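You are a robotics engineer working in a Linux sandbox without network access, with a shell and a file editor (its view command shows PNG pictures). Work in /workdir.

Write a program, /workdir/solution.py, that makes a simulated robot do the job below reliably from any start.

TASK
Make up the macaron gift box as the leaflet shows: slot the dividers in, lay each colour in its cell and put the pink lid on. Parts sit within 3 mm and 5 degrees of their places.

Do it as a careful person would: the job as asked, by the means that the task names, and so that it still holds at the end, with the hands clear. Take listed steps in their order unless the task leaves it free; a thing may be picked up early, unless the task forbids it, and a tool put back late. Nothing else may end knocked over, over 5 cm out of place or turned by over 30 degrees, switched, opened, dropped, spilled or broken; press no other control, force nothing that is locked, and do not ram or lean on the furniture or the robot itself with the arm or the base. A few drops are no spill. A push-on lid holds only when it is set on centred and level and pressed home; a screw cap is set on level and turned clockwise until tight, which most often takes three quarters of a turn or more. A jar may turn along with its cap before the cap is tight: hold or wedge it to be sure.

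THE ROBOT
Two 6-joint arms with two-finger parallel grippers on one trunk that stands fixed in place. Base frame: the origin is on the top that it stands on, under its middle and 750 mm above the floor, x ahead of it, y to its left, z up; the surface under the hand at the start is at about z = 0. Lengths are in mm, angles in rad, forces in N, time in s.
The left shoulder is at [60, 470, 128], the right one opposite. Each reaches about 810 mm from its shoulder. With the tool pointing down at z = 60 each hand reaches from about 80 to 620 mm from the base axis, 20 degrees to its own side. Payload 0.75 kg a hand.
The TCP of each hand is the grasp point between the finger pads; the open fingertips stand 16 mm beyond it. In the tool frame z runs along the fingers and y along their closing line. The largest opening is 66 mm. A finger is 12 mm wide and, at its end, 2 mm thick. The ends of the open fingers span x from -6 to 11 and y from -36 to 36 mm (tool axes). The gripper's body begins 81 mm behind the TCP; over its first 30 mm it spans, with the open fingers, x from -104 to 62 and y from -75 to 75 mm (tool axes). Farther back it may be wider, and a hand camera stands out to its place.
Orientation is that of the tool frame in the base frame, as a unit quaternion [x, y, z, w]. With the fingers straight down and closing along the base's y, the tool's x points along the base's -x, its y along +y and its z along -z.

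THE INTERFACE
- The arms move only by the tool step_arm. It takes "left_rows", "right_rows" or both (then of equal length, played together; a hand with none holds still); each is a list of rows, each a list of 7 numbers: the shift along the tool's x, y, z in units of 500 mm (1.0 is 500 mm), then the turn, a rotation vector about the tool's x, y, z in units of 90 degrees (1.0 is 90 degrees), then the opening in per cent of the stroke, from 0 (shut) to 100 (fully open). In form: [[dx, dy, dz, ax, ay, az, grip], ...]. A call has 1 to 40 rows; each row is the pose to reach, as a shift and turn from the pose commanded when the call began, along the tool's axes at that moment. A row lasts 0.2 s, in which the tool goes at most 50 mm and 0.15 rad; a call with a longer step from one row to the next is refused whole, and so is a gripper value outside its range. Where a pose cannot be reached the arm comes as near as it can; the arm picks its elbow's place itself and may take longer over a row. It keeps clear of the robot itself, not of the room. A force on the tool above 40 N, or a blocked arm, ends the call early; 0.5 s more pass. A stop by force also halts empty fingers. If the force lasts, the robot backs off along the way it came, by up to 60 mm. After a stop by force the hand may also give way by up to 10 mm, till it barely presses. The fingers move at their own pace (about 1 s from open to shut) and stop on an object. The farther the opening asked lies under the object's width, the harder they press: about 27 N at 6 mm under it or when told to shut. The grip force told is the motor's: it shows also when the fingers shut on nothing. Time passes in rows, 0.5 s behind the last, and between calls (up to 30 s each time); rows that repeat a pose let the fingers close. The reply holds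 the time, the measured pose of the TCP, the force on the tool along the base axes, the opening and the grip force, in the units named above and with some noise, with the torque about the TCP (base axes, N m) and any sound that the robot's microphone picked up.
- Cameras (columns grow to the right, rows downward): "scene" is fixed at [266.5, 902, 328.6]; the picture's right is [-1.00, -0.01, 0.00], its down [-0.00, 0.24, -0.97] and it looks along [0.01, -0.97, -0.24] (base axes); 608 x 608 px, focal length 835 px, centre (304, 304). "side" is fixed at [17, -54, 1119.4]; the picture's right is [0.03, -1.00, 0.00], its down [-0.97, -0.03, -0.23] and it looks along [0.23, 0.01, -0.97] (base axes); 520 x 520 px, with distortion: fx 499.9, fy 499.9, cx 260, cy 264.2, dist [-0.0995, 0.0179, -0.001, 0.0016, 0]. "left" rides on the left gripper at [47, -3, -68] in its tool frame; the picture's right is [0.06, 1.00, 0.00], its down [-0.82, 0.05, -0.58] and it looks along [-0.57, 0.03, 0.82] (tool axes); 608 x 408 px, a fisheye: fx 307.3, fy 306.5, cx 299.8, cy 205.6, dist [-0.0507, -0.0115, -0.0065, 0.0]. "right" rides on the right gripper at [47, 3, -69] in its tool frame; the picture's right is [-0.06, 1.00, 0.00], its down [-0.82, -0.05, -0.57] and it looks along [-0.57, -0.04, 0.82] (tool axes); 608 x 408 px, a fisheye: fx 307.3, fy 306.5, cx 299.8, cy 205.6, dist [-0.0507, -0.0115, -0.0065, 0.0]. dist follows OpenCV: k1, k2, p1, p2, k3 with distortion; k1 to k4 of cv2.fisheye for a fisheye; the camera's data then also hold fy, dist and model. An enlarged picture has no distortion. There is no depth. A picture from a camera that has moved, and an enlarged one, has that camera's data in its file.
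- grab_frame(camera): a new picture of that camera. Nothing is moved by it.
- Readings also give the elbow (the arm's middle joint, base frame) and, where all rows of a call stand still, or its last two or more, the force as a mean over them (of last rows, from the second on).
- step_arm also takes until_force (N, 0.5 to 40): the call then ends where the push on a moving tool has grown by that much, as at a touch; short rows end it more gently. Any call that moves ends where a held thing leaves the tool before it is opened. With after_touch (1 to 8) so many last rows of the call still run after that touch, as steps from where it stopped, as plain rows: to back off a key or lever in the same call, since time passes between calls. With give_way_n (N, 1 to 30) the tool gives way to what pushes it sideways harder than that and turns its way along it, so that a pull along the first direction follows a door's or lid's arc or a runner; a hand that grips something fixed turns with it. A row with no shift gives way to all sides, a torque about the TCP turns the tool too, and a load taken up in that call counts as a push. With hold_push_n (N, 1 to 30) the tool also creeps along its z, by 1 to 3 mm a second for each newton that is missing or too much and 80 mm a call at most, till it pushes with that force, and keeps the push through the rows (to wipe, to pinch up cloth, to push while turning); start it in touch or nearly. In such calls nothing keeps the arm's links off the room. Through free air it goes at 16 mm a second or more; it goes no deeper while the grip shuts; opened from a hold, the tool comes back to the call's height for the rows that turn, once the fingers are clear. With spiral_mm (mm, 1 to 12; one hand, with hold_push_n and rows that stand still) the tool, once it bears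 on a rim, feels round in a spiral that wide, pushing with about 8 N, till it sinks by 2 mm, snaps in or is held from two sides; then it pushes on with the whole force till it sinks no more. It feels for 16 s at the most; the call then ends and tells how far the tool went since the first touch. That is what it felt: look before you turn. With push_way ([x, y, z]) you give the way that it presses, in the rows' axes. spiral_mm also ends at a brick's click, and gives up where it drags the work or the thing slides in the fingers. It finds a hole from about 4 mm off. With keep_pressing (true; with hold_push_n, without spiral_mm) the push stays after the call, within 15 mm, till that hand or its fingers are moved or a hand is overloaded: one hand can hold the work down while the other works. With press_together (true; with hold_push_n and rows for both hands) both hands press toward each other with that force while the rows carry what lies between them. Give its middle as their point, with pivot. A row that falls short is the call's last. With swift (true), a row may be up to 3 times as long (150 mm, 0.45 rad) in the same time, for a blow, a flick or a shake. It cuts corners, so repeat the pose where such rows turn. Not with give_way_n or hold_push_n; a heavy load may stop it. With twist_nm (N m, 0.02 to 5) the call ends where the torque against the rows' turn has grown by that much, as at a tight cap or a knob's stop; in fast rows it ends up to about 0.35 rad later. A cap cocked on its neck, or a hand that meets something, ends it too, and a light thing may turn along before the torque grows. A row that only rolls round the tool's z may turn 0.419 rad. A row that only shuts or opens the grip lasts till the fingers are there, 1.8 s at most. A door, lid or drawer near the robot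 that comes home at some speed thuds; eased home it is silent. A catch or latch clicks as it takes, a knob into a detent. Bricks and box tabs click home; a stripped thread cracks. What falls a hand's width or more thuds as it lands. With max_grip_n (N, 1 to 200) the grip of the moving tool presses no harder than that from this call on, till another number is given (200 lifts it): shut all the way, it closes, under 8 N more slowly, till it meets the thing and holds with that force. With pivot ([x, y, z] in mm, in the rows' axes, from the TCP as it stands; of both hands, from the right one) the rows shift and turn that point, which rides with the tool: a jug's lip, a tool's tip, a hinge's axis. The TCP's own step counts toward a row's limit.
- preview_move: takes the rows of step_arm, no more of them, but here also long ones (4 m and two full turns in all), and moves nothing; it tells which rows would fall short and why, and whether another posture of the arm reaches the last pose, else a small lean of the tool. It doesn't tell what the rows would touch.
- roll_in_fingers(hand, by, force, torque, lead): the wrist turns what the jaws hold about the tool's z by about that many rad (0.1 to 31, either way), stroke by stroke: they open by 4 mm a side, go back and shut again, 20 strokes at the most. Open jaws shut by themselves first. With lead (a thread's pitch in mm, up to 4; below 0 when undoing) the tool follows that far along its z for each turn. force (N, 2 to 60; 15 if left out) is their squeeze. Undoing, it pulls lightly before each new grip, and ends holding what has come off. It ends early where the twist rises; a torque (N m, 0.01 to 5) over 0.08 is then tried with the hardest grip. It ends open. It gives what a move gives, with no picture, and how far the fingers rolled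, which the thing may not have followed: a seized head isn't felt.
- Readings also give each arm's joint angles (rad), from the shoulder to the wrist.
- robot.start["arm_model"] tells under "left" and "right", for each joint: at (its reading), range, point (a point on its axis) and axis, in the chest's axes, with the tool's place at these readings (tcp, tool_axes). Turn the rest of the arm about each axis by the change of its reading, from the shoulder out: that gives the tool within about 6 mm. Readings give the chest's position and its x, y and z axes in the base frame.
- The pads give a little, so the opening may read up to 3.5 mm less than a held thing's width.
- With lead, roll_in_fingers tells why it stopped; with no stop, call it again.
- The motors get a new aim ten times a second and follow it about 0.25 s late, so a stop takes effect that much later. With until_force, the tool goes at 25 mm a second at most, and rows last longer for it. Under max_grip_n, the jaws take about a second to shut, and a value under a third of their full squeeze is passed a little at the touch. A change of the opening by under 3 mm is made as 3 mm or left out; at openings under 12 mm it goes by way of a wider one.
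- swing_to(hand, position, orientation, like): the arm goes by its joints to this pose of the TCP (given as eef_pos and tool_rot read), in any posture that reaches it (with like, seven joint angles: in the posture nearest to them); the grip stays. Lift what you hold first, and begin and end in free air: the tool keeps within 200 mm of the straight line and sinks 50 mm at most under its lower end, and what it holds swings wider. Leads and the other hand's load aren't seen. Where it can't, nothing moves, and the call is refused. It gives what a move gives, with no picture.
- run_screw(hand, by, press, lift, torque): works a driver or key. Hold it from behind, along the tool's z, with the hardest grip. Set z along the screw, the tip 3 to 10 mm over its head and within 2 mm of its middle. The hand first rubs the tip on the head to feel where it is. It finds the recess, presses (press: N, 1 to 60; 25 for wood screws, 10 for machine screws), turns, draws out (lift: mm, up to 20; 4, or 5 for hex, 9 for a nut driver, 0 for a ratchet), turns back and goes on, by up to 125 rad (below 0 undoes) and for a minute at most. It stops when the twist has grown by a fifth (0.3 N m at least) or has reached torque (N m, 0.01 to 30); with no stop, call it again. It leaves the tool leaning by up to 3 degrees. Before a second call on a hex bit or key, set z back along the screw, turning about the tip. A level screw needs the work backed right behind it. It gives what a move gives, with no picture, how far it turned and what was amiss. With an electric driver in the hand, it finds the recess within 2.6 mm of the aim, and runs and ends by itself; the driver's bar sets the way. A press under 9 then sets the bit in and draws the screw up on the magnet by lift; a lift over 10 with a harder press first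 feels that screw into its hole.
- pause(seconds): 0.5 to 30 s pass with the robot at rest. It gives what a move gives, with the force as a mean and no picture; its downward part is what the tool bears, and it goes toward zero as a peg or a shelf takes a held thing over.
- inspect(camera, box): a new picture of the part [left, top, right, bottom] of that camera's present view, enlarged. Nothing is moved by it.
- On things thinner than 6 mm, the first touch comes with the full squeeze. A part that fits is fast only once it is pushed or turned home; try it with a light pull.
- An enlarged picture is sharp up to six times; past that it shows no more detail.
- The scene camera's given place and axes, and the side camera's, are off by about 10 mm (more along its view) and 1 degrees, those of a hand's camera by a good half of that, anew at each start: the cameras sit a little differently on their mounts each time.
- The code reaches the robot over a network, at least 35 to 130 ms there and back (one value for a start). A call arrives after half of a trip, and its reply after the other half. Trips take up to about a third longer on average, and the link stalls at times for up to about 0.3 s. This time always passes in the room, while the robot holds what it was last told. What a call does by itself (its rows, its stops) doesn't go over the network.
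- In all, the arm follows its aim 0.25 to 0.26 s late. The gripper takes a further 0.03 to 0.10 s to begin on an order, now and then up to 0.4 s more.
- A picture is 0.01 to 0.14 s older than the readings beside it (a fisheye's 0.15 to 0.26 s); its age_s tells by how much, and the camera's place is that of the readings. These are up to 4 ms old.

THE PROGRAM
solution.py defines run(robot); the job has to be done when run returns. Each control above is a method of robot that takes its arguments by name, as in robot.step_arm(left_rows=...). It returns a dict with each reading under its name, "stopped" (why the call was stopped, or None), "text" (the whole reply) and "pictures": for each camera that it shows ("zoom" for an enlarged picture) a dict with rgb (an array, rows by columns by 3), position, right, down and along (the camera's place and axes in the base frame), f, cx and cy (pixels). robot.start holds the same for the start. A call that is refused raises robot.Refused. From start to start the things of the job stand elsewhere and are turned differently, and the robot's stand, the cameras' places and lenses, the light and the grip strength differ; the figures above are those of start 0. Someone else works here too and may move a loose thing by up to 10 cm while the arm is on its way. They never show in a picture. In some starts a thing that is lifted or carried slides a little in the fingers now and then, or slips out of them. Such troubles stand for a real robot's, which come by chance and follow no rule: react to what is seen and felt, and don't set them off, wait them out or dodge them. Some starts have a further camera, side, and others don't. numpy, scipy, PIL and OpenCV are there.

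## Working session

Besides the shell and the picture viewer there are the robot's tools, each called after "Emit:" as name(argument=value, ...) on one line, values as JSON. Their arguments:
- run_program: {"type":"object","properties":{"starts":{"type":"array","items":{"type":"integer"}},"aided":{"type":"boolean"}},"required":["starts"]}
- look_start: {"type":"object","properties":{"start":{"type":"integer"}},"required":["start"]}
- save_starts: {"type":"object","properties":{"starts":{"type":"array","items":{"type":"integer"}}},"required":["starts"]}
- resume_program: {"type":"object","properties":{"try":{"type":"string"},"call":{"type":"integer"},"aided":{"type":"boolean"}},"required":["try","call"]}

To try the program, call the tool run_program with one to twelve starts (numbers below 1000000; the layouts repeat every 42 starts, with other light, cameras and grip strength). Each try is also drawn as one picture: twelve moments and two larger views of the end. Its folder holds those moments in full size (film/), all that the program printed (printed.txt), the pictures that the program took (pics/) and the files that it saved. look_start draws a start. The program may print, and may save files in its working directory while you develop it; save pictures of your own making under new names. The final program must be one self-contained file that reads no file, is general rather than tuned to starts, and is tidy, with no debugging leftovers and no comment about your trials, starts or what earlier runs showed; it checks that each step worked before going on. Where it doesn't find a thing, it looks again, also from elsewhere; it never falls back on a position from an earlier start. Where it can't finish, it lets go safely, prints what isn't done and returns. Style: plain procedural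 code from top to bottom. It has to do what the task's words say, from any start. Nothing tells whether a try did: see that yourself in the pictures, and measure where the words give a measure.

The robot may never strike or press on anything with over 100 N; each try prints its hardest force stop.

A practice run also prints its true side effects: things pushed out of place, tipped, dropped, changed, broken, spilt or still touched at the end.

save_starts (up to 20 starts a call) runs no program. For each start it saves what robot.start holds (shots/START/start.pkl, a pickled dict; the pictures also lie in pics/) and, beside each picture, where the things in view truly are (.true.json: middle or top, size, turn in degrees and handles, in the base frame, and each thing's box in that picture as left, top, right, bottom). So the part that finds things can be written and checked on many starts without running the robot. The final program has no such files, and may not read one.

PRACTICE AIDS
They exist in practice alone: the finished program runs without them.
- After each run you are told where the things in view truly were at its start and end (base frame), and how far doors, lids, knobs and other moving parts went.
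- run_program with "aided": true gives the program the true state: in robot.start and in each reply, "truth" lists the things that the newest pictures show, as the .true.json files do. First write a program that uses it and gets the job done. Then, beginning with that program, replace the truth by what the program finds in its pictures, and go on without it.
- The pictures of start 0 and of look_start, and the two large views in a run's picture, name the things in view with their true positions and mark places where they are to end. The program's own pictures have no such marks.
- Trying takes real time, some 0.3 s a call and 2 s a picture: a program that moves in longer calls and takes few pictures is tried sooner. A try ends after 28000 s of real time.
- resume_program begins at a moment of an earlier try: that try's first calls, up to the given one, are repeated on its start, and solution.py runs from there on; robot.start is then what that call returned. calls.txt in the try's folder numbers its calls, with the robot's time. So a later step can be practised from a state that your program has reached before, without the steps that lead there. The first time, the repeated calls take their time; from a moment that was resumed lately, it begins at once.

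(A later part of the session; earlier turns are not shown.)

View /workdir/tmp/m1.png

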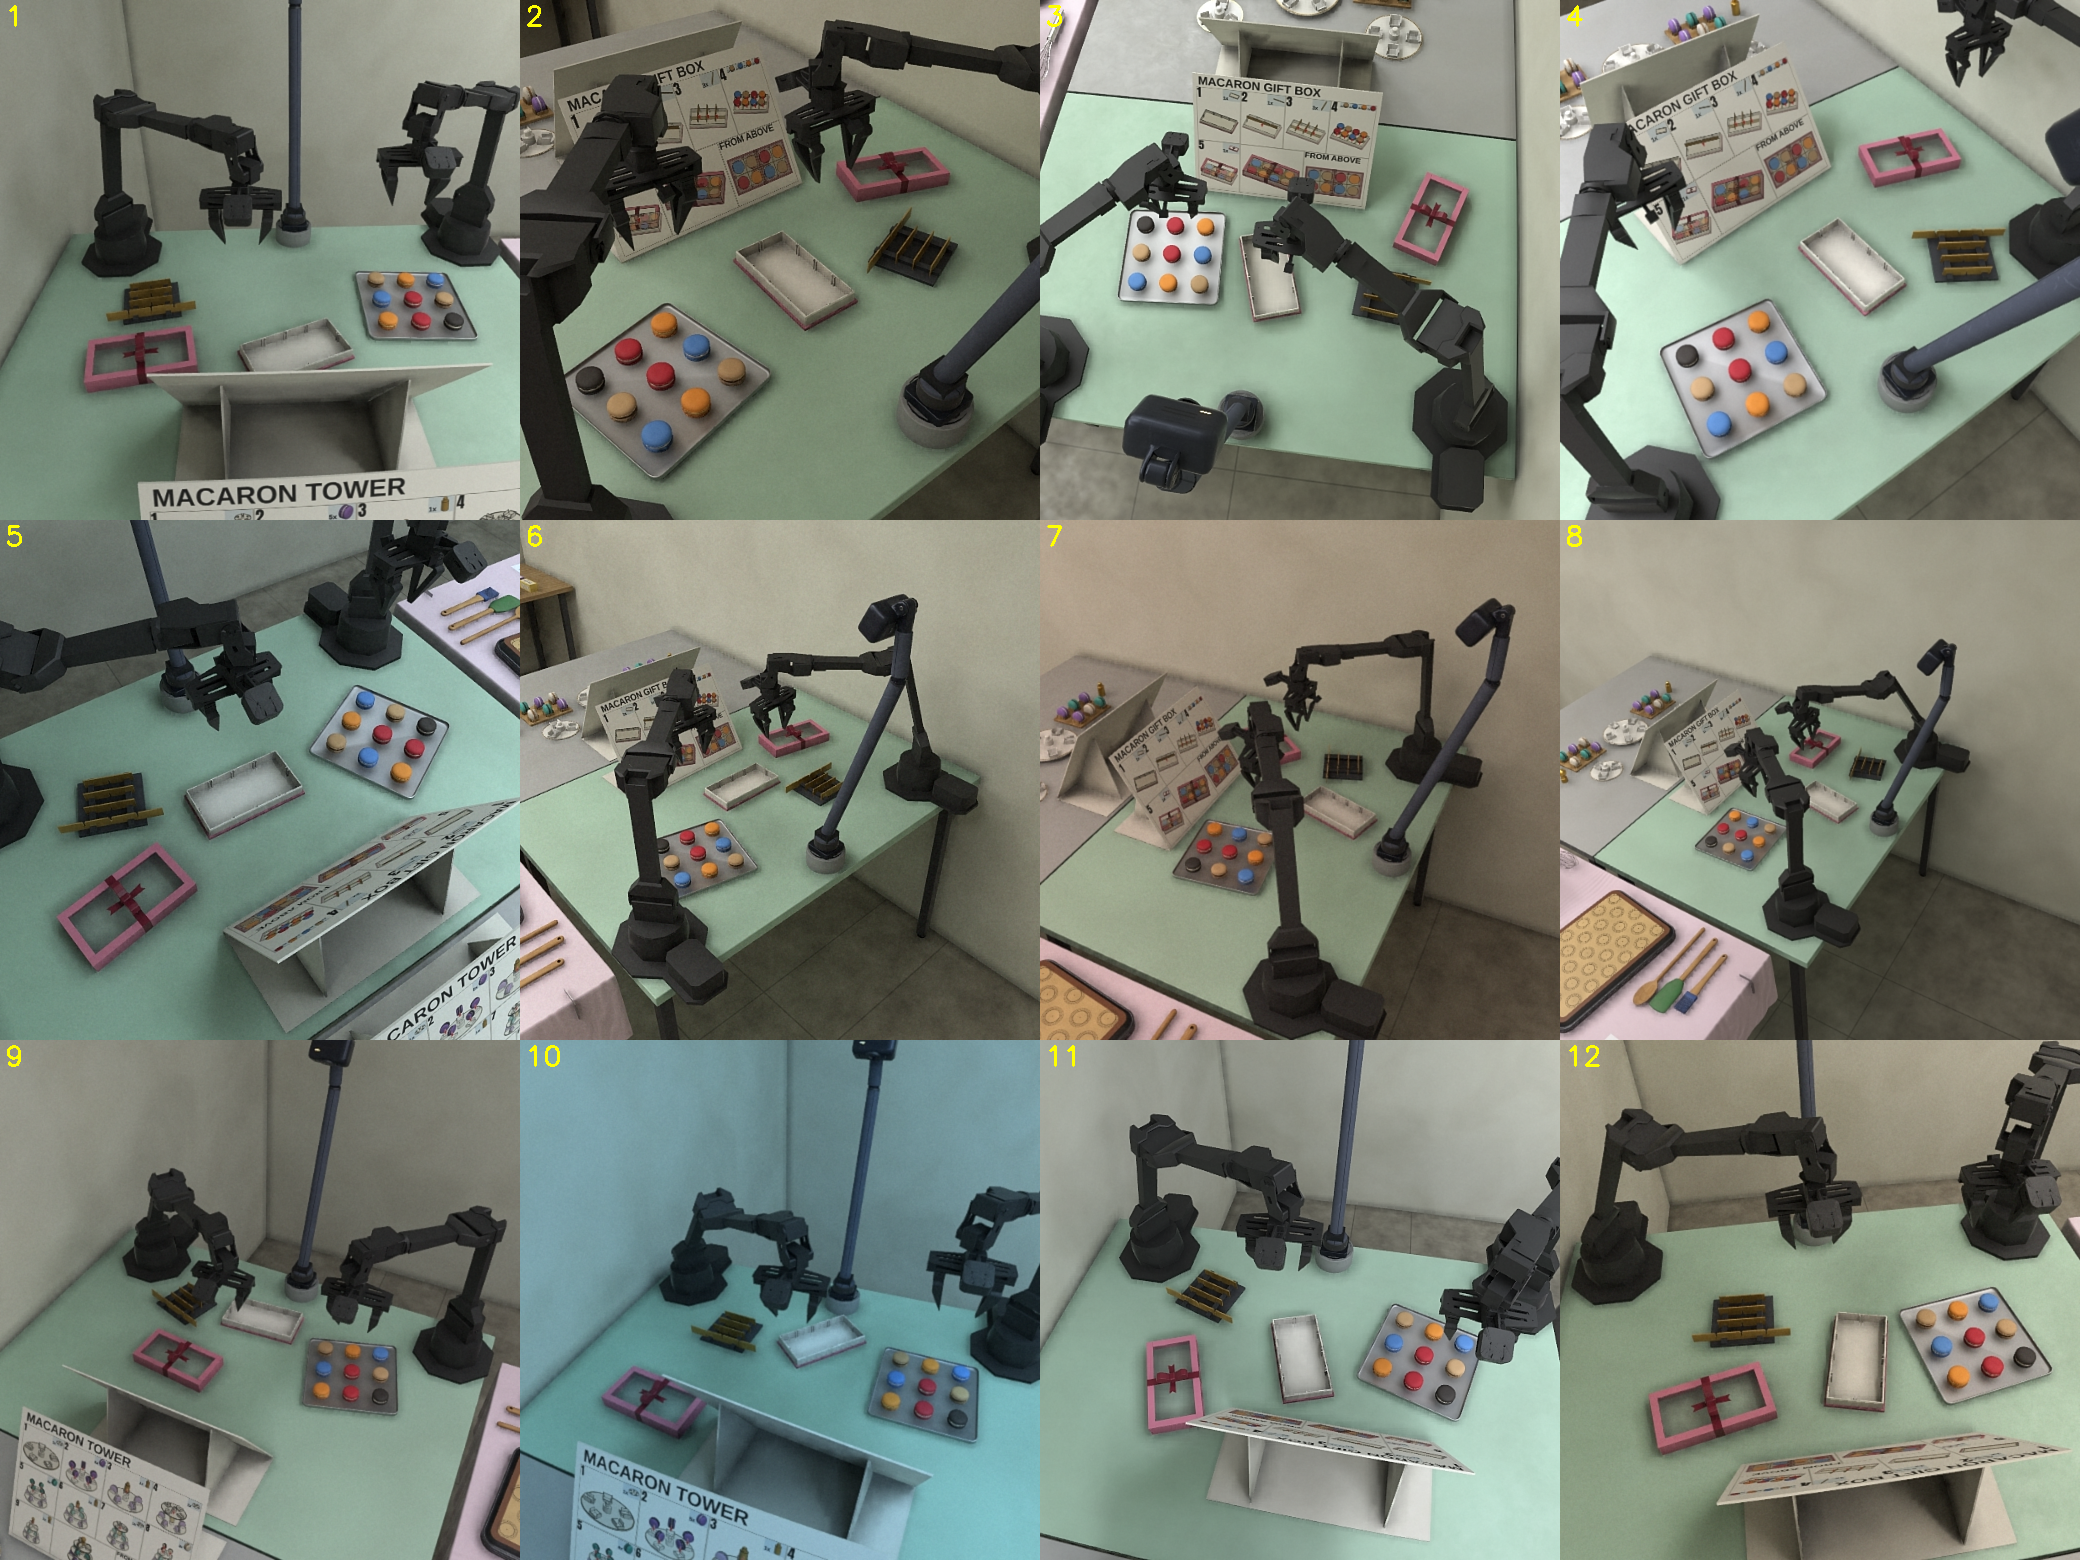

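View /workdir/tmp/m2.png

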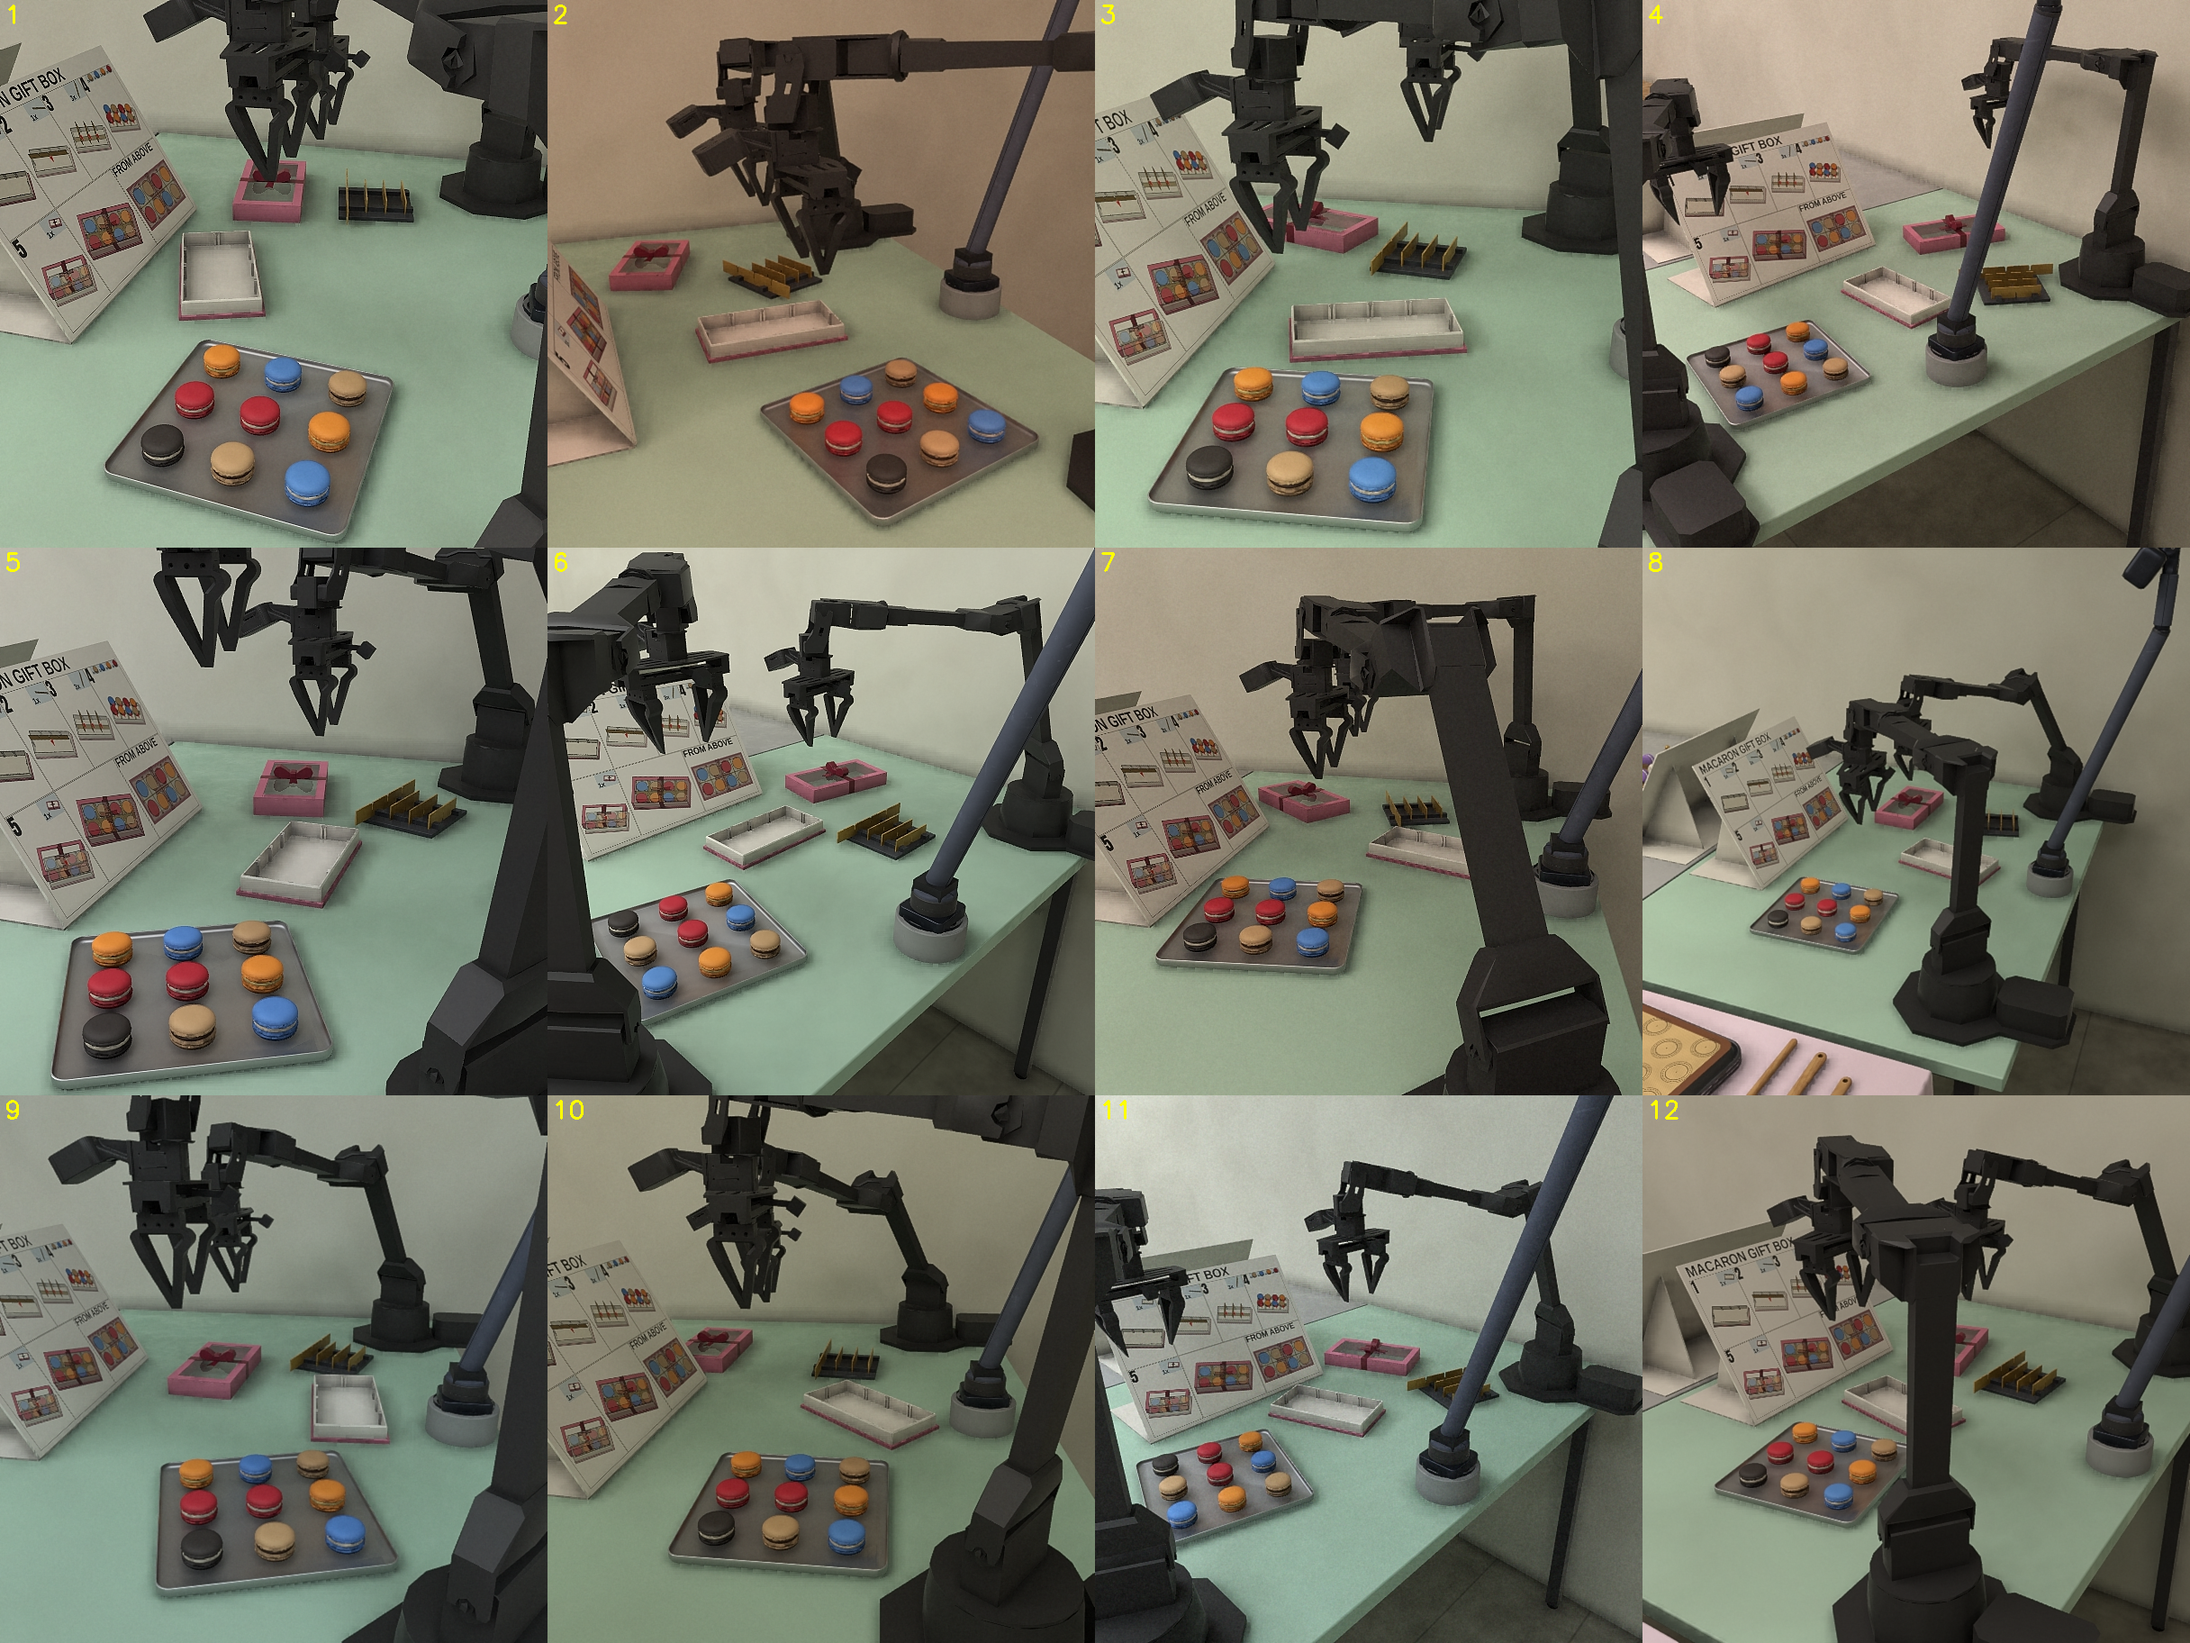

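View /workdir/tmp/m3.png

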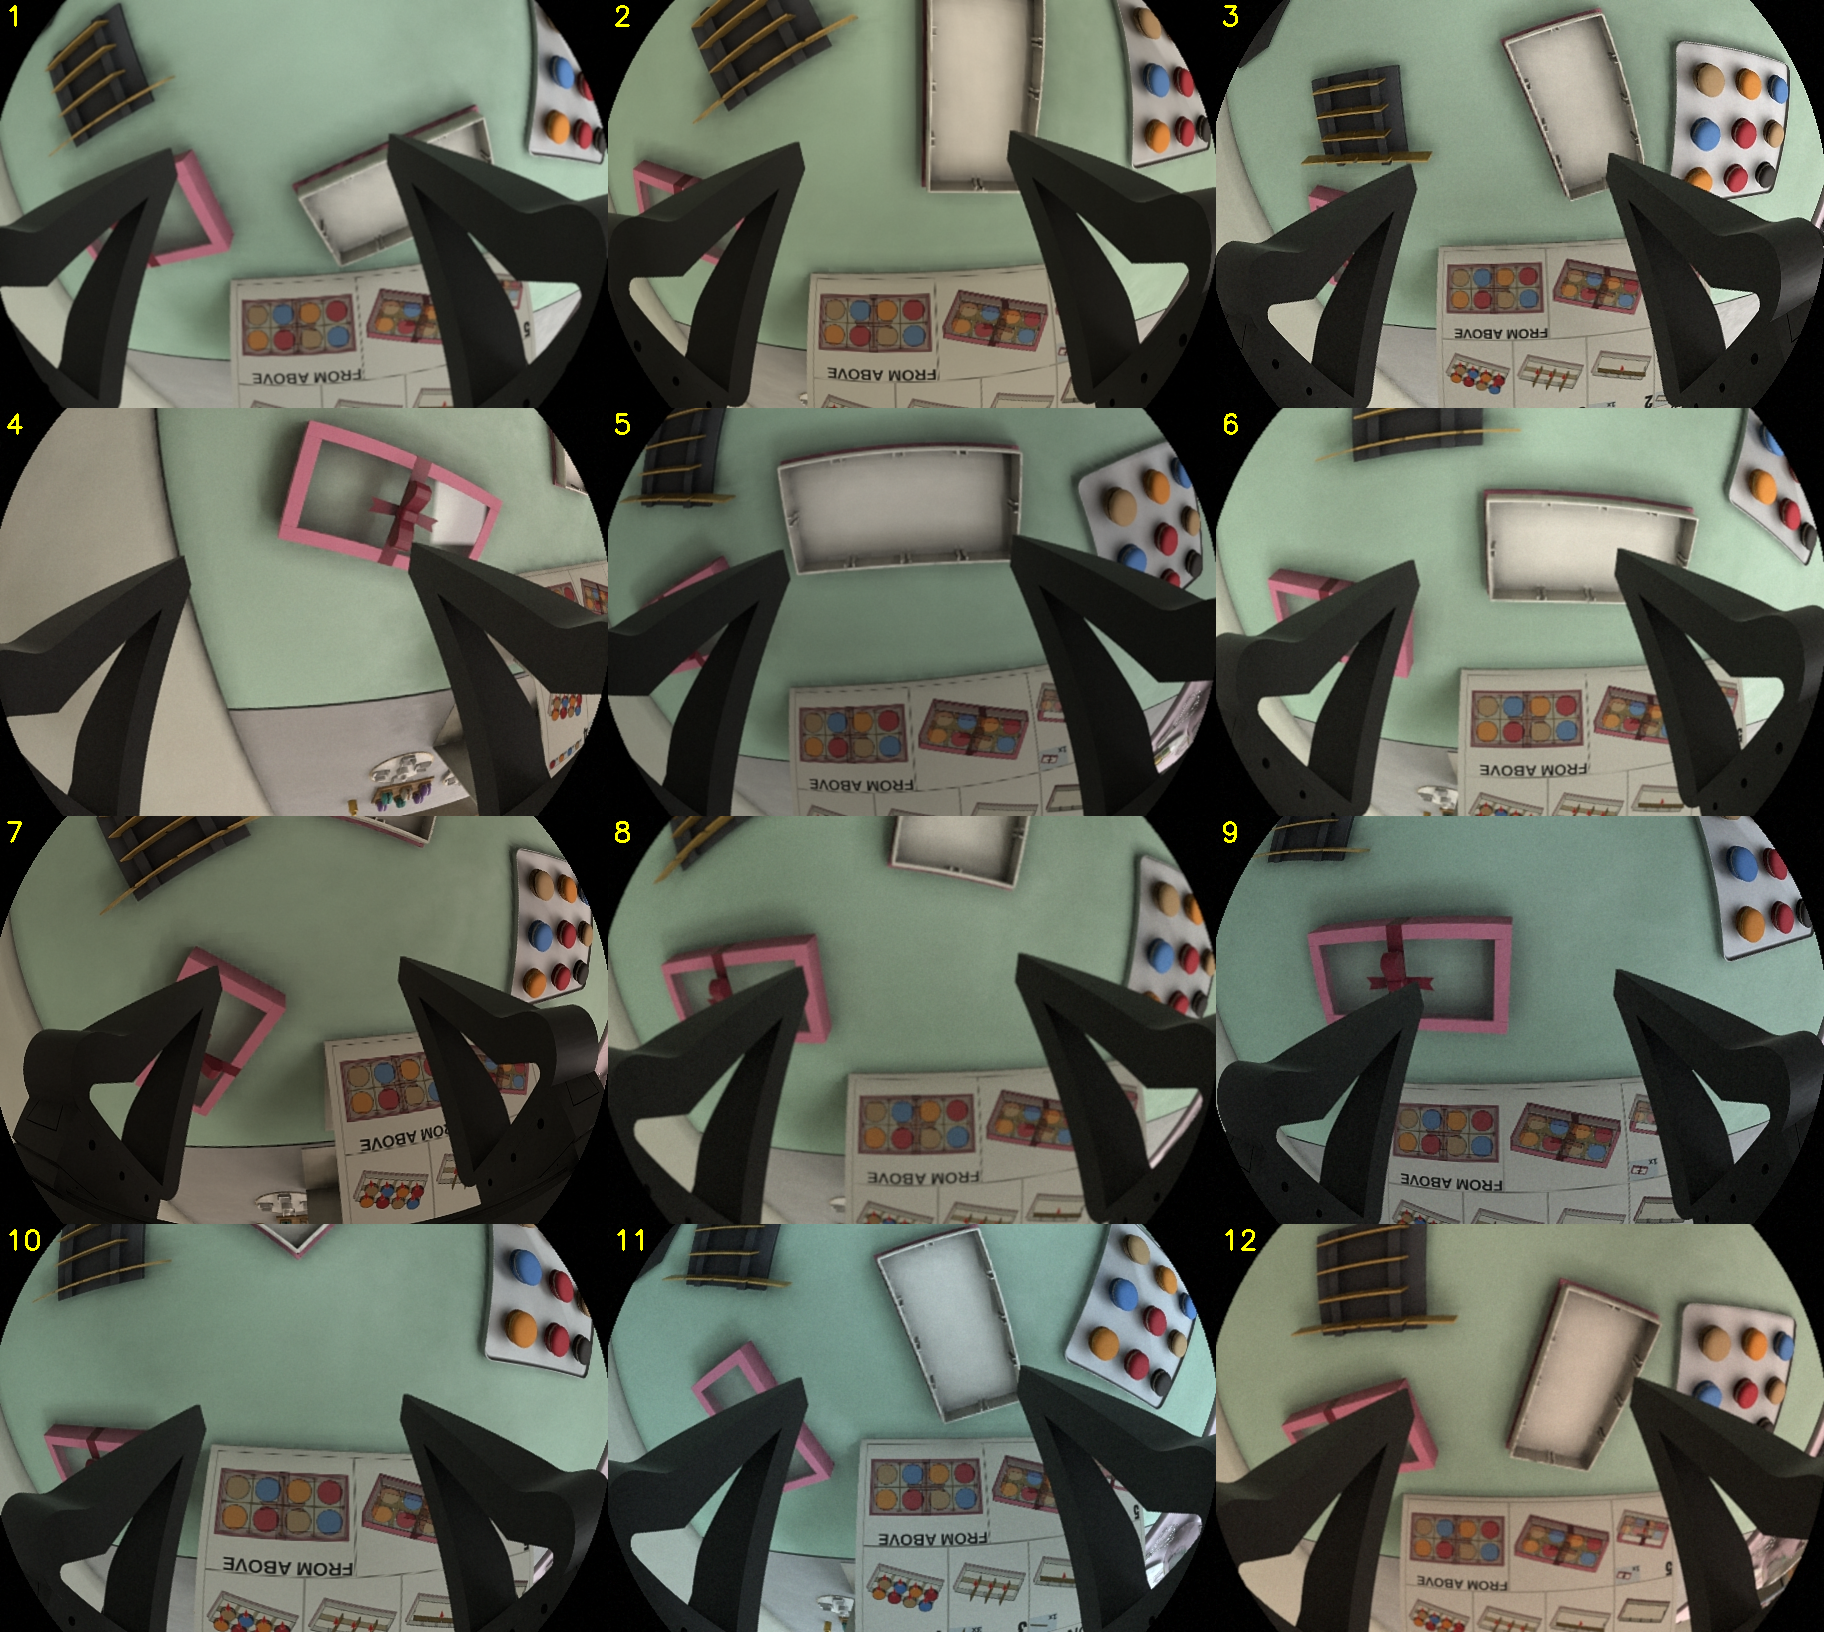

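```bash
cd /workdir; cat > solution.py <<'E'
import numpy as np
def run(robot):
    s=robot.start
    r=robot.inspect(camera='side',box=[120,40,340,180])
    print(r['text']); print({k:(v if k!='rgb' else v.shape) for k,v in r['pictures']['zoom'].items()})
    r=robot.inspect(camera='right',box=[200,220,360,350])
    print({k:(v if k!='rgb' else v.shape) for k,v in r['pictures']['zoom'].items()})
    r=robot.inspect(camera='scene',box=[240,330,450,440])
    r=robot.inspect(camera='scene',box=[130,270,260,360])
    r=robot.inspect(camera='scene',box=[290,280,400,360])
    r=robot.inspect(camera='right',box=[200,0,400,100])
    print({k:(v if k!='rgb' else v.shape) for k,v in r['pictures']['zoom'].items()})
    r=robot.inspect(camera='right',box=[0,0,608,408])
    print({k:(v if k!='rgb' else v.shape) for k,v in r['pictures']['zoom'].items()})
    r=robot.step_arm(right_rows=[[0.05,0,0,0,0,0,100],[0.1,0,0,0,0,0,100]])
    print(r['text']); print(r['pictures'].keys())
    r=robot.preview_move(right_rows=[[0.05,0,0,0,0,0,100],[-2,0,0,0,0,0,100]])
    print(r)
    r=robot.pause(seconds=1)
    print(r['text']); print(r['pictures'].keys())
    r=robot.grab_frame(camera='right')
    print(r['text']); print(r['pictures'].keys(), r.keys())
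E
```

```text
(no output)
```

Emit:
run_program(starts=[0], aided=true)

```text
start 0: the program ran to its end; ended at 4 s after 11 calls; force stops 0; side effects: none; picture: runs/003_start0/film.png
truly, at the start (base frame, mm): gift box middle [252.0, -35.0, 13.0], turned 130.0 degrees; long divider middle [288.0, -325.0, 20.0], turned -86.0 degrees; short divider middle [192.0, -332.0, 20.0], turned -86.0 degrees; short divider middle [224.0, -330.0, 20.0], turned -86.0 degrees; short divider middle [256.0, -327.0, 20.0], turned -86.0 degrees; red macaron middle [297.0, 273.0, 17.0], turned -67.0 degrees; orange macaron middle [393.0, 236.0, 17.0], turned -30.0 degrees; blue macaron middle [201.0, 311.0, 17.0], turned 7.0 degrees; beige macaron middle [259.0, 177.0, 17.0], turned 44.0 degrees; blue macaron middle [326.0, 206.0, 17.0], turned -56.0 degrees; beige macaron middle [268.0, 340.0, 17.0], turned -19.0 degrees; red macaron middle [364.0, 303.0, 17.0], turned 18.0 degrees; orange macaron middle [230.0, 244.0, 17.0], turned 55.0 degrees; gift box lid middle [478.0, -359.0, 26.0], turned 115.0 degrees; square tray middle [297.0, 273.0, 6.0], turned -67.0 degrees; black macaron middle [335.0, 369.0, 17.0], turned -67.0 degrees
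truly, at the end (base frame, mm): gift box middle [252.0, -35.0, 13.0], turned 130.0 degrees; long divider middle [288.0, -325.0, 20.0], turned -86.0 degrees; short divider middle [192.0, -332.0, 20.0], turned -86.0 degrees; short divider middle [224.0, -330.0, 20.0], turned -86.0 degrees; short divider middle [256.0, -327.0, 20.0], turned -86.0 degrees; red macaron middle [297.0, 273.0, 17.0], turned -67.0 degrees; orange macaron middle [393.0, 236.0, 17.0], turned -30.0 degrees; blue macaron middle [201.0, 311.0, 17.0], turned 7.0 degrees; beige macaron middle [259.0, 177.0, 17.0], turned 44.0 degrees; blue macaron middle [326.0, 206.0, 17.0], turned -56.0 degrees; beige macaron middle [268.0, 340.0, 17.0], turned -19.0 degrees; red macaron middle [364.0, 303.0, 17.0], turned 18.0 degrees; orange macaron middle [230.0, 244.0, 17.0], turned 55.0 degrees; gift box lid middle [478.0, -359.0, 26.0], turned 115.0 degrees; square tray middle [297.0, 273.0, 6.0], turned -67.0 degrees; black macaron middle [335.0, 369.0, 17.0], turned -67.0 degrees
, 20.0], 'size': [97.0, 2.0, 23.0], 'yaw': -86.0, 'tilt': 0, 'foot_top_z': [8.0, 31.0]}, {'name': 'red macaron', 'centre': [297.0, 273.0, 17.0], 'size': [40.0, 40.0, 26.0], 'yaw': -67.0, 'tilt': 0, 'foot_top_z': [4.0, 30.0]}, {'name': 'orange macaron', 'centre': [393.0, 236.0, 17.0], 'size': [40.0, 40.0, 26.0], 'yaw': -30.0, 'tilt': 0, 'foot_top_z': [4.0, 30.0]}, {'name': 'blue macaron', 'centre': [201.0, 311.0, 17.0], 'size': [40.0, 40.0, 26.0], 'yaw': 7.0, 'tilt': 0, 'foot_top_z': [4.0, 30.0]}, {'name': 'beige macaron', 'centre': [259.0, 177.0, 17.0], 'size': [40.0, 40.0, 26.0], 'yaw': 44.0, 'tilt': 0, 'foot_top_z': [4.0, 30.0]}, {'name': 'blue macaron', 'centre': [326.0, 206.0, 17.0], 'size': [40.0, 40.0, 26.0], 'yaw': -56.0, 'tilt':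 0, 'foot_top_z': [4.0, 30.0]}, {'name': 'beige macaron', 'centre': [268.0, 340.0, 17.0], 'size': [40.0, 40.0, 26.0], 'yaw': -19.0, 'tilt': 0, 'foot_top_z': [4.0, 30.0]}, {'name': 'red macaron', 'centre': [364.0, 303.0, 17.0], 'size': [40.0, 40.0, 26.0], 'yaw': 18.0, 'tilt': 0, 'foot_top_z': [4.0, 30.0]}, {'name': 'orange macaron', 'centre': [230.0, 244.0, 17.0], 'size': [40.0, 40.0, 26.0], 'yaw': 55.0, 'tilt': 0, 'foot_top_z': [4.0, 30.0]}, {'name': 'gift box lid', 'centre': [478.0, -359.0, 26.0], 'size': [212.0, 112.0, 53.0], 'yaw': 115.0, 'tilt': 0, 'foot_top_z': [0.0, 53.0]}, {'name': 'square tray', 'centre': [297.0, 273.0, 6.0], 'size': [236.0, 236.0, 11.0], 'yaw': -67.0, 'tilt': 0, 'foot_top_z': [0.0, 11.0]}, {'name': 'black macaron', 'centre': [335.0, 369.0, 17.0], 'size': [40.0, 40.0, 26.0], 'yaw': -67.0, 'tilt': 0, 'foot_top_z': [4.0, 30.0]}], 'pictures': {}}
clock: 3.4
left_eef_pos: [308.0, 172.7, 229.5]
left_tool_rot: [0.002, 1.0, 0.009, -0.007]
left_force: [1.5, -1.4, 0.2]
left_mean force: [1.04, -0.92, 0.65]
left_ft_torque: [0.01, 0.03, -0.03]
left_finger_gap: 66.1
left_grasp_force: 0.1
left_joint angles: [0.874, 0.108, 0.0, 1.431, 0.002, 1.625, 0.871]
left_elbow: [118.9, 400.0, 420.0]
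right_eef_pos: [298.8, -56.1, 202.9]
right_tool_rot: [-0.007, 1.0, -0.014, -0.008]
right_force: [2.0, 4.8, 0.3]
right_mean force: [2.96, 5.14, 1.63]
right_ft_torque: [-0.04, 0.01, 0.05]
right_finger_gap: 66.1
right_grasp_force: 0.2
right_joint angles: [1.047, 0.457, 0.0, 1.007, 0.002, 1.71, 1.031]
right_elbow: [153.0, -309.1, 370.8]
chest position: [-0.0, 0.0, 128.0]
chest axes: [[1.0, 0.0, 0.0], [0.0, 1.0, 0.0], [0.0, 0.0, 1.0]]
dict_keys([])
taken
dict_keys(['right']) dict_keys(['stopped', 'text', 'taken', 'truth', 'pictures'])
```

```bash
cd /workdir; ls -R runs/003_start0; cat runs/003_start0/calls.txt; cut -c1-700 runs/003_start0/printed.txt | head -70
```

```text
runs/003_start0:
calls.txt
film
film.png
pics
printed.txt
solution.py

runs/003_start0/film:
00_0s.png
01_0s.png
02_0s.png
03_0s.png
04_0s.png
05_0s.png
06_4s.png
07_4s.png
08_4s.png
09_4s.png
10_4s.png
11_4s.png

runs/003_start0/pics:
000_left.json
000_left.png
000_right.json
000_right.png
000_scene.json
000_scene.png
000_side.json
000_side.png
001_zoom.json
001_zoom.png
002_zoom.json
002_zoom.png
003_zoom.json
003_zoom.png
004_zoom.json
004_zoom.png
005_zoom.json
005_zoom.png
006_zoom.json
006_zoom.png
007_zoom.json
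007_zoom.png
011_right.json
011_right.png
1 0.1 s inspect
2 0.2 s inspect
3 0.3 s inspect
4 0.4 s inspect
5 0.5 s inspect
6 0.6 s inspect
7 0.7 s inspect
8 1.8 s step_arm
9 1.9 s preview_move
10 3.4 s pause
11 3.5 s grab_frame
2.30 times; it has an f, cx and cy of its own
{'position': array([  17. ,  -54. , 1119.4]), 'right': array([ 0.0262, -0.9997,  0.    ]), 'down': array([-0.973 , -0.0255, -0.2293]), 'along': array([ 0.2292,  0.006 , -0.9734]), 'f': 1151.3, 'cx': 332.1, 'cy': 622.6, 'age_s': 0.094, 'rgb': (520, 520, 3)}
{'position': array([299.7, -54.1, 277. ]), 'right': array([ 0.0493,  0.9987, -0.0178]), 'down': array([ 0.8252, -0.0306,  0.5639]), 'along': array([ 0.5625, -0.0425, -0.8257]), 'f': 1025.3, 'cx': 383.7, 'cy': 1.3, 'age_s': 0.251, 'rgb': (608, 608, 3)}
{'position': array([299.9, -54.8, 277. ]), 'right': array([ 0.0494,  0.9986, -0.0213]), 'down': array([ 0.8258, -0.0288,  0.5632]), 'along': array([ 0.5618, -0.0454, -0.826 ]), 'f': 713.4, 'cx': 303.2, 'cy': 746.1, 'age_s': 0.259, 'rgb': (608, 608, 3)}
{'position': array([300. , -54.5, 276.9]), 'right': array([ 0.0494,  0.9986, -0.0196]), 'down': array([ 0.8252, -0.0297,  0.5641]), 'along': array([ 0.5627, -0.0441, -0.8255]), 'f': 141.8, 'cx': 303.8, 'cy': 303.8, 'age_s': 0.26, 'rgb': (608, 608, 3)}
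clock: 1.8
left_eef_pos: [308.1, 172.7, 229.5]
left_tool_rot: [0.002, 1.0, 0.008, -0.007]
left_force: [0.5, -1.1, 0.9]
left_ft_torque: [0.0, 0.0, -0.03]
left_finger_gap: 66.1
left_grasp_force: 0.0
left_joint angles: [0.874, 0.11, 0.0, 1.429, 0.002, 1.625, 0.871]
left_elbow: [118.9, 400.0, 420.0]
right_eef_pos: [299.2, -55.4, 203.5]
right_tool_rot: [-0.007, 1.0, -0.013, -0.008]
right_force: [4.4, 4.9, 1.8]
right_ft_torque: [0.01, -0.03, 0.02]
right_finger_gap: 66.1
right_grasp_force: 0.1
right_joint angles: [1.047, 0.461, 0.0, 1.002, 0.002, 1.712, 1.031]
right_elbow: [152.9, -307.9, 370.0]
right joints allow a turn about the tool's z of: [1.92, -4.014]
chest position: [-0.0, 0.0, 128.0]
chest axes: [[1.0, 0.0, 0.0], [0.0, 1.0, 0.0], [0.0, 0.0, 1.0]]
dict_keys([])
{'stopped': None, 'text': 'right hand would fall short: row 2 (row 2: the arm is stretched; short by 901.0 mm and 0.0 rad; no clear posture reaches the last pose from here)', 'right hand would fall short': 'row 2 (row 2: the arm is stretched; short by 901.0 mm and 0.0 rad; no clear posture reaches the last pose from here)', 'truth': [{'name': 'gift box', 'centre': [252.0, -35.0, 13.0], 'size': [212.0, 112.0, 26.0], 'yaw': 130.0, 'tilt': 0, 'foot_top_z': [0.0, 26.0]}, {'name': 'long divider', 'centre': [288.0, -325.0, 20.0], 'size': [197.0, 2.0, 23.0], 'yaw': -86.0, 'tilt': 0, 'foot_top_z': [8.0, 31.0]}, {'name': 'short divider', 'centre': [192.0, -332.0, 20.0], 'size': [97.0, 2.0, 23.0], 'ya
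clock: 3.4
left_eef_pos: [308.0, 172.7, 229.5]
left_tool_rot: [0.002, 1.0, 0.009, -0.007]
left_force: [1.5, -1.4, 0.2]
left_mean force: [1.04, -0.92, 0.65]
left_ft_torque: [0.01, 0.03, -0.03]
left_finger_gap: 66.1
left_grasp_force: 0.1
left_joint angles: [0.874, 0.108, 0.0, 1.431, 0.002, 1.625, 0.871]
left_elbow: [118.9, 400.0, 420.0]
right_eef_pos: [298.8, -56.1, 202.9]
right_tool_rot: [-0.007, 1.0, -0.014, -0.008]
right_force: [2.0, 4.8, 0.3]
right_mean force: [2.96, 5.14, 1.63]
right_ft_torque: [-0.04, 0.01, 0.05]
right_finger_gap: 66.1
right_grasp_force: 0.2
right_joint angles: [1.047, 0.457, 0.0, 1.007, 0.002, 1.71, 1.031]
right_elbow: [153.0, -309.1, 370.8]
chest position: [-0.0, 0.0, 128.0]
chest axes: [[1.0, 0.0, 0.0], [0.0, 1.0, 0.0], [0.0, 0.0, 1.0]]
dict_keys([])
taken
dict_keys(['right']) dict_keys(['stopped', 'text', 'taken', 'truth', 'pictures'])
```

```bash
cd /workdir; cat > tmp/m.py <<'E'
import sys,cv2,numpy as np
# usage: m.py out cols size files...
out=sys.argv[1]; cols=int(sys.argv[2]); S=int(sys.argv[3])
ims=[]
for f in sys.argv[4:]:
    im=cv2.imread(f)
    k=S/im.shape[1]
    im=cv2.resize(im,None,fx=k,fy=k,interpolation=cv2.INTER_AREA if k<1 else cv2.INTER_CUBIC)
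    cv2.putText(im,f.split('/')[-1][:-4],(5,18),0,0.55,(0,255,255),2)
    ims.append(im)
h=max(i.shape[0] for i in ims); w=max(i.shape[1] for i in ims)
ims=[cv2.copyMakeBorder(i,0,h-i.shape[0],0,w-i.shape[1],0) for i in ims]
while len(ims)%cols: ims.append(ims[0]*0)
cv2.imwrite(out,np.vstack([np.hstack(ims[r:r+cols]) for r in range(0,len(ims),cols)]))
E
python3 tmp/m.py tmp/a.png 3 608 runs/003_start0/pics/00[1-6]_zoom.png
```

```text
(no output)
```

View /workdir/tmp/a.png

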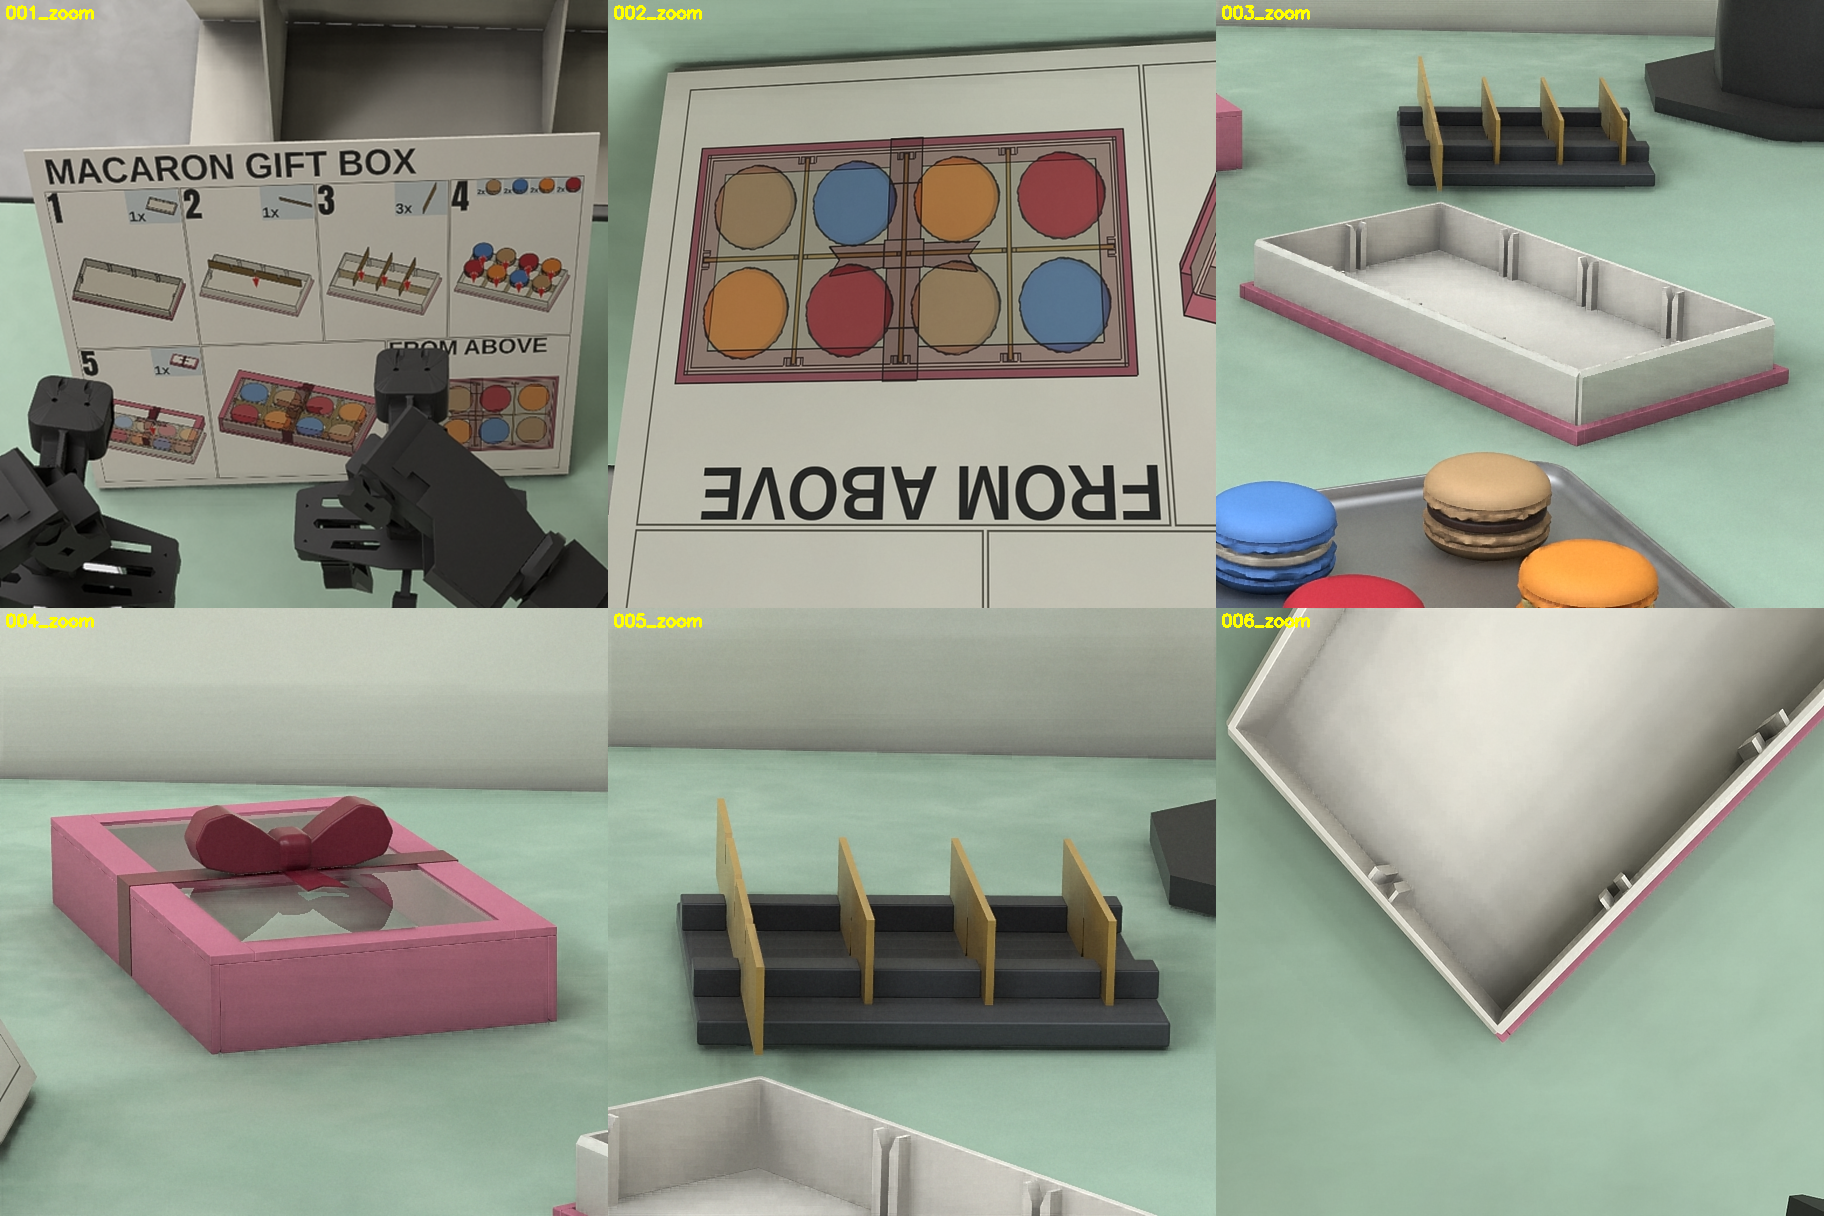

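```bash
cd /workdir; mkdir -p dev; cat > dev/base0.py <<'E'
import numpy as np, pickle, cv2
from scipy.spatial.transform import Rotation as Rot
LOG=[]; CMD={}; LAST={}
def rec(tag,r,**k):
    d={a:b for a,b in r.items() if a not in('arm_model',)}; d['tag']=tag; d.update(k); d['cmd']={h:(CMD[h][0].copy(),CMD[h][1].copy()) for h in CMD}
    LOG.append(d)
    if 'clock' in r: LAST.update(r)
    return r
def pose(h): return np.array(LAST[h+'_eef_pos']),Rot.from_quat(LAST[h+'_tool_rot']).as_matrix()
def down(yaw,pitch=0):
    # yaw: direction in which the camera looks (tool -x)
    return Rot.from_euler('z',yaw,degrees=True).as_matrix()@Rot.from_euler('y',-pitch,degrees=True).as_matrix()@np.diag([-1.,1,-1])
def init(robot):
    LAST.update(robot.start)
    for h in('left','right'): CMD[h]=pose(h)
    rec('start',robot.start,arm_model=robot.start['arm_model'])
def go(robot,h,p,R=None,grip=100,step=30,hold=0,tag='go',**kw):
    p0,R0=CMD[h]; R=R0 if R is None else R; p=np.array(p,float)
    d=R0.T@(p-p0); w=Rot.from_matrix(R0.T@R).as_rotvec()
    n=int(max(1,np.ceil(np.linalg.norm(d)/step),np.ceil(np.linalg.norm(w)/0.12)))
    rows=[list(d*k/n/500)+list(w*k/n/(np.pi/2))+[grip] for k in range(1,n+1)]
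    rows+= [rows[-1]]*hold
    r=robot.step_arm(**{h+'_rows':rows},**kw); CMD[h]=(p,R)
    if r['stopped']: print('stopped',r['stopped'])
    return rec(tag,r)
def save(): pickle.dump(LOG,open('log.pkl','wb'))
E
cat dev/base0.py > solution.py; cat >> solution.py <<'E'
def run(robot):
    init(robot)
    go(robot,'left',[300,330,230],down(0))
    h='right'
    go(robot,h,[260,-40,120],down(0),hold=2)
    p=np.array([260,-40,120.])
    for ax in range(3):
        for s in [1]*8+[-1]*16+[1]*8:
            p[ax]+=s*1.5
            go(robot,h,p,tag='ax%d'%ax)
    yaw=0
    for s in [1]*6+[-1]*12+[1]*6:
        yaw+=s*0.5
        go(robot,h,p,down(yaw),tag='yaw')
    pit=0
    for s in [1]*6+[-1]*12+[1]*6:
        pit+=s*0.5
        go(robot,h,p,down(0,pit),tag='pit')
    for i in range(4): rec('pause',robot.pause(seconds=2))
    save()
E
```

```text
(no output)
```

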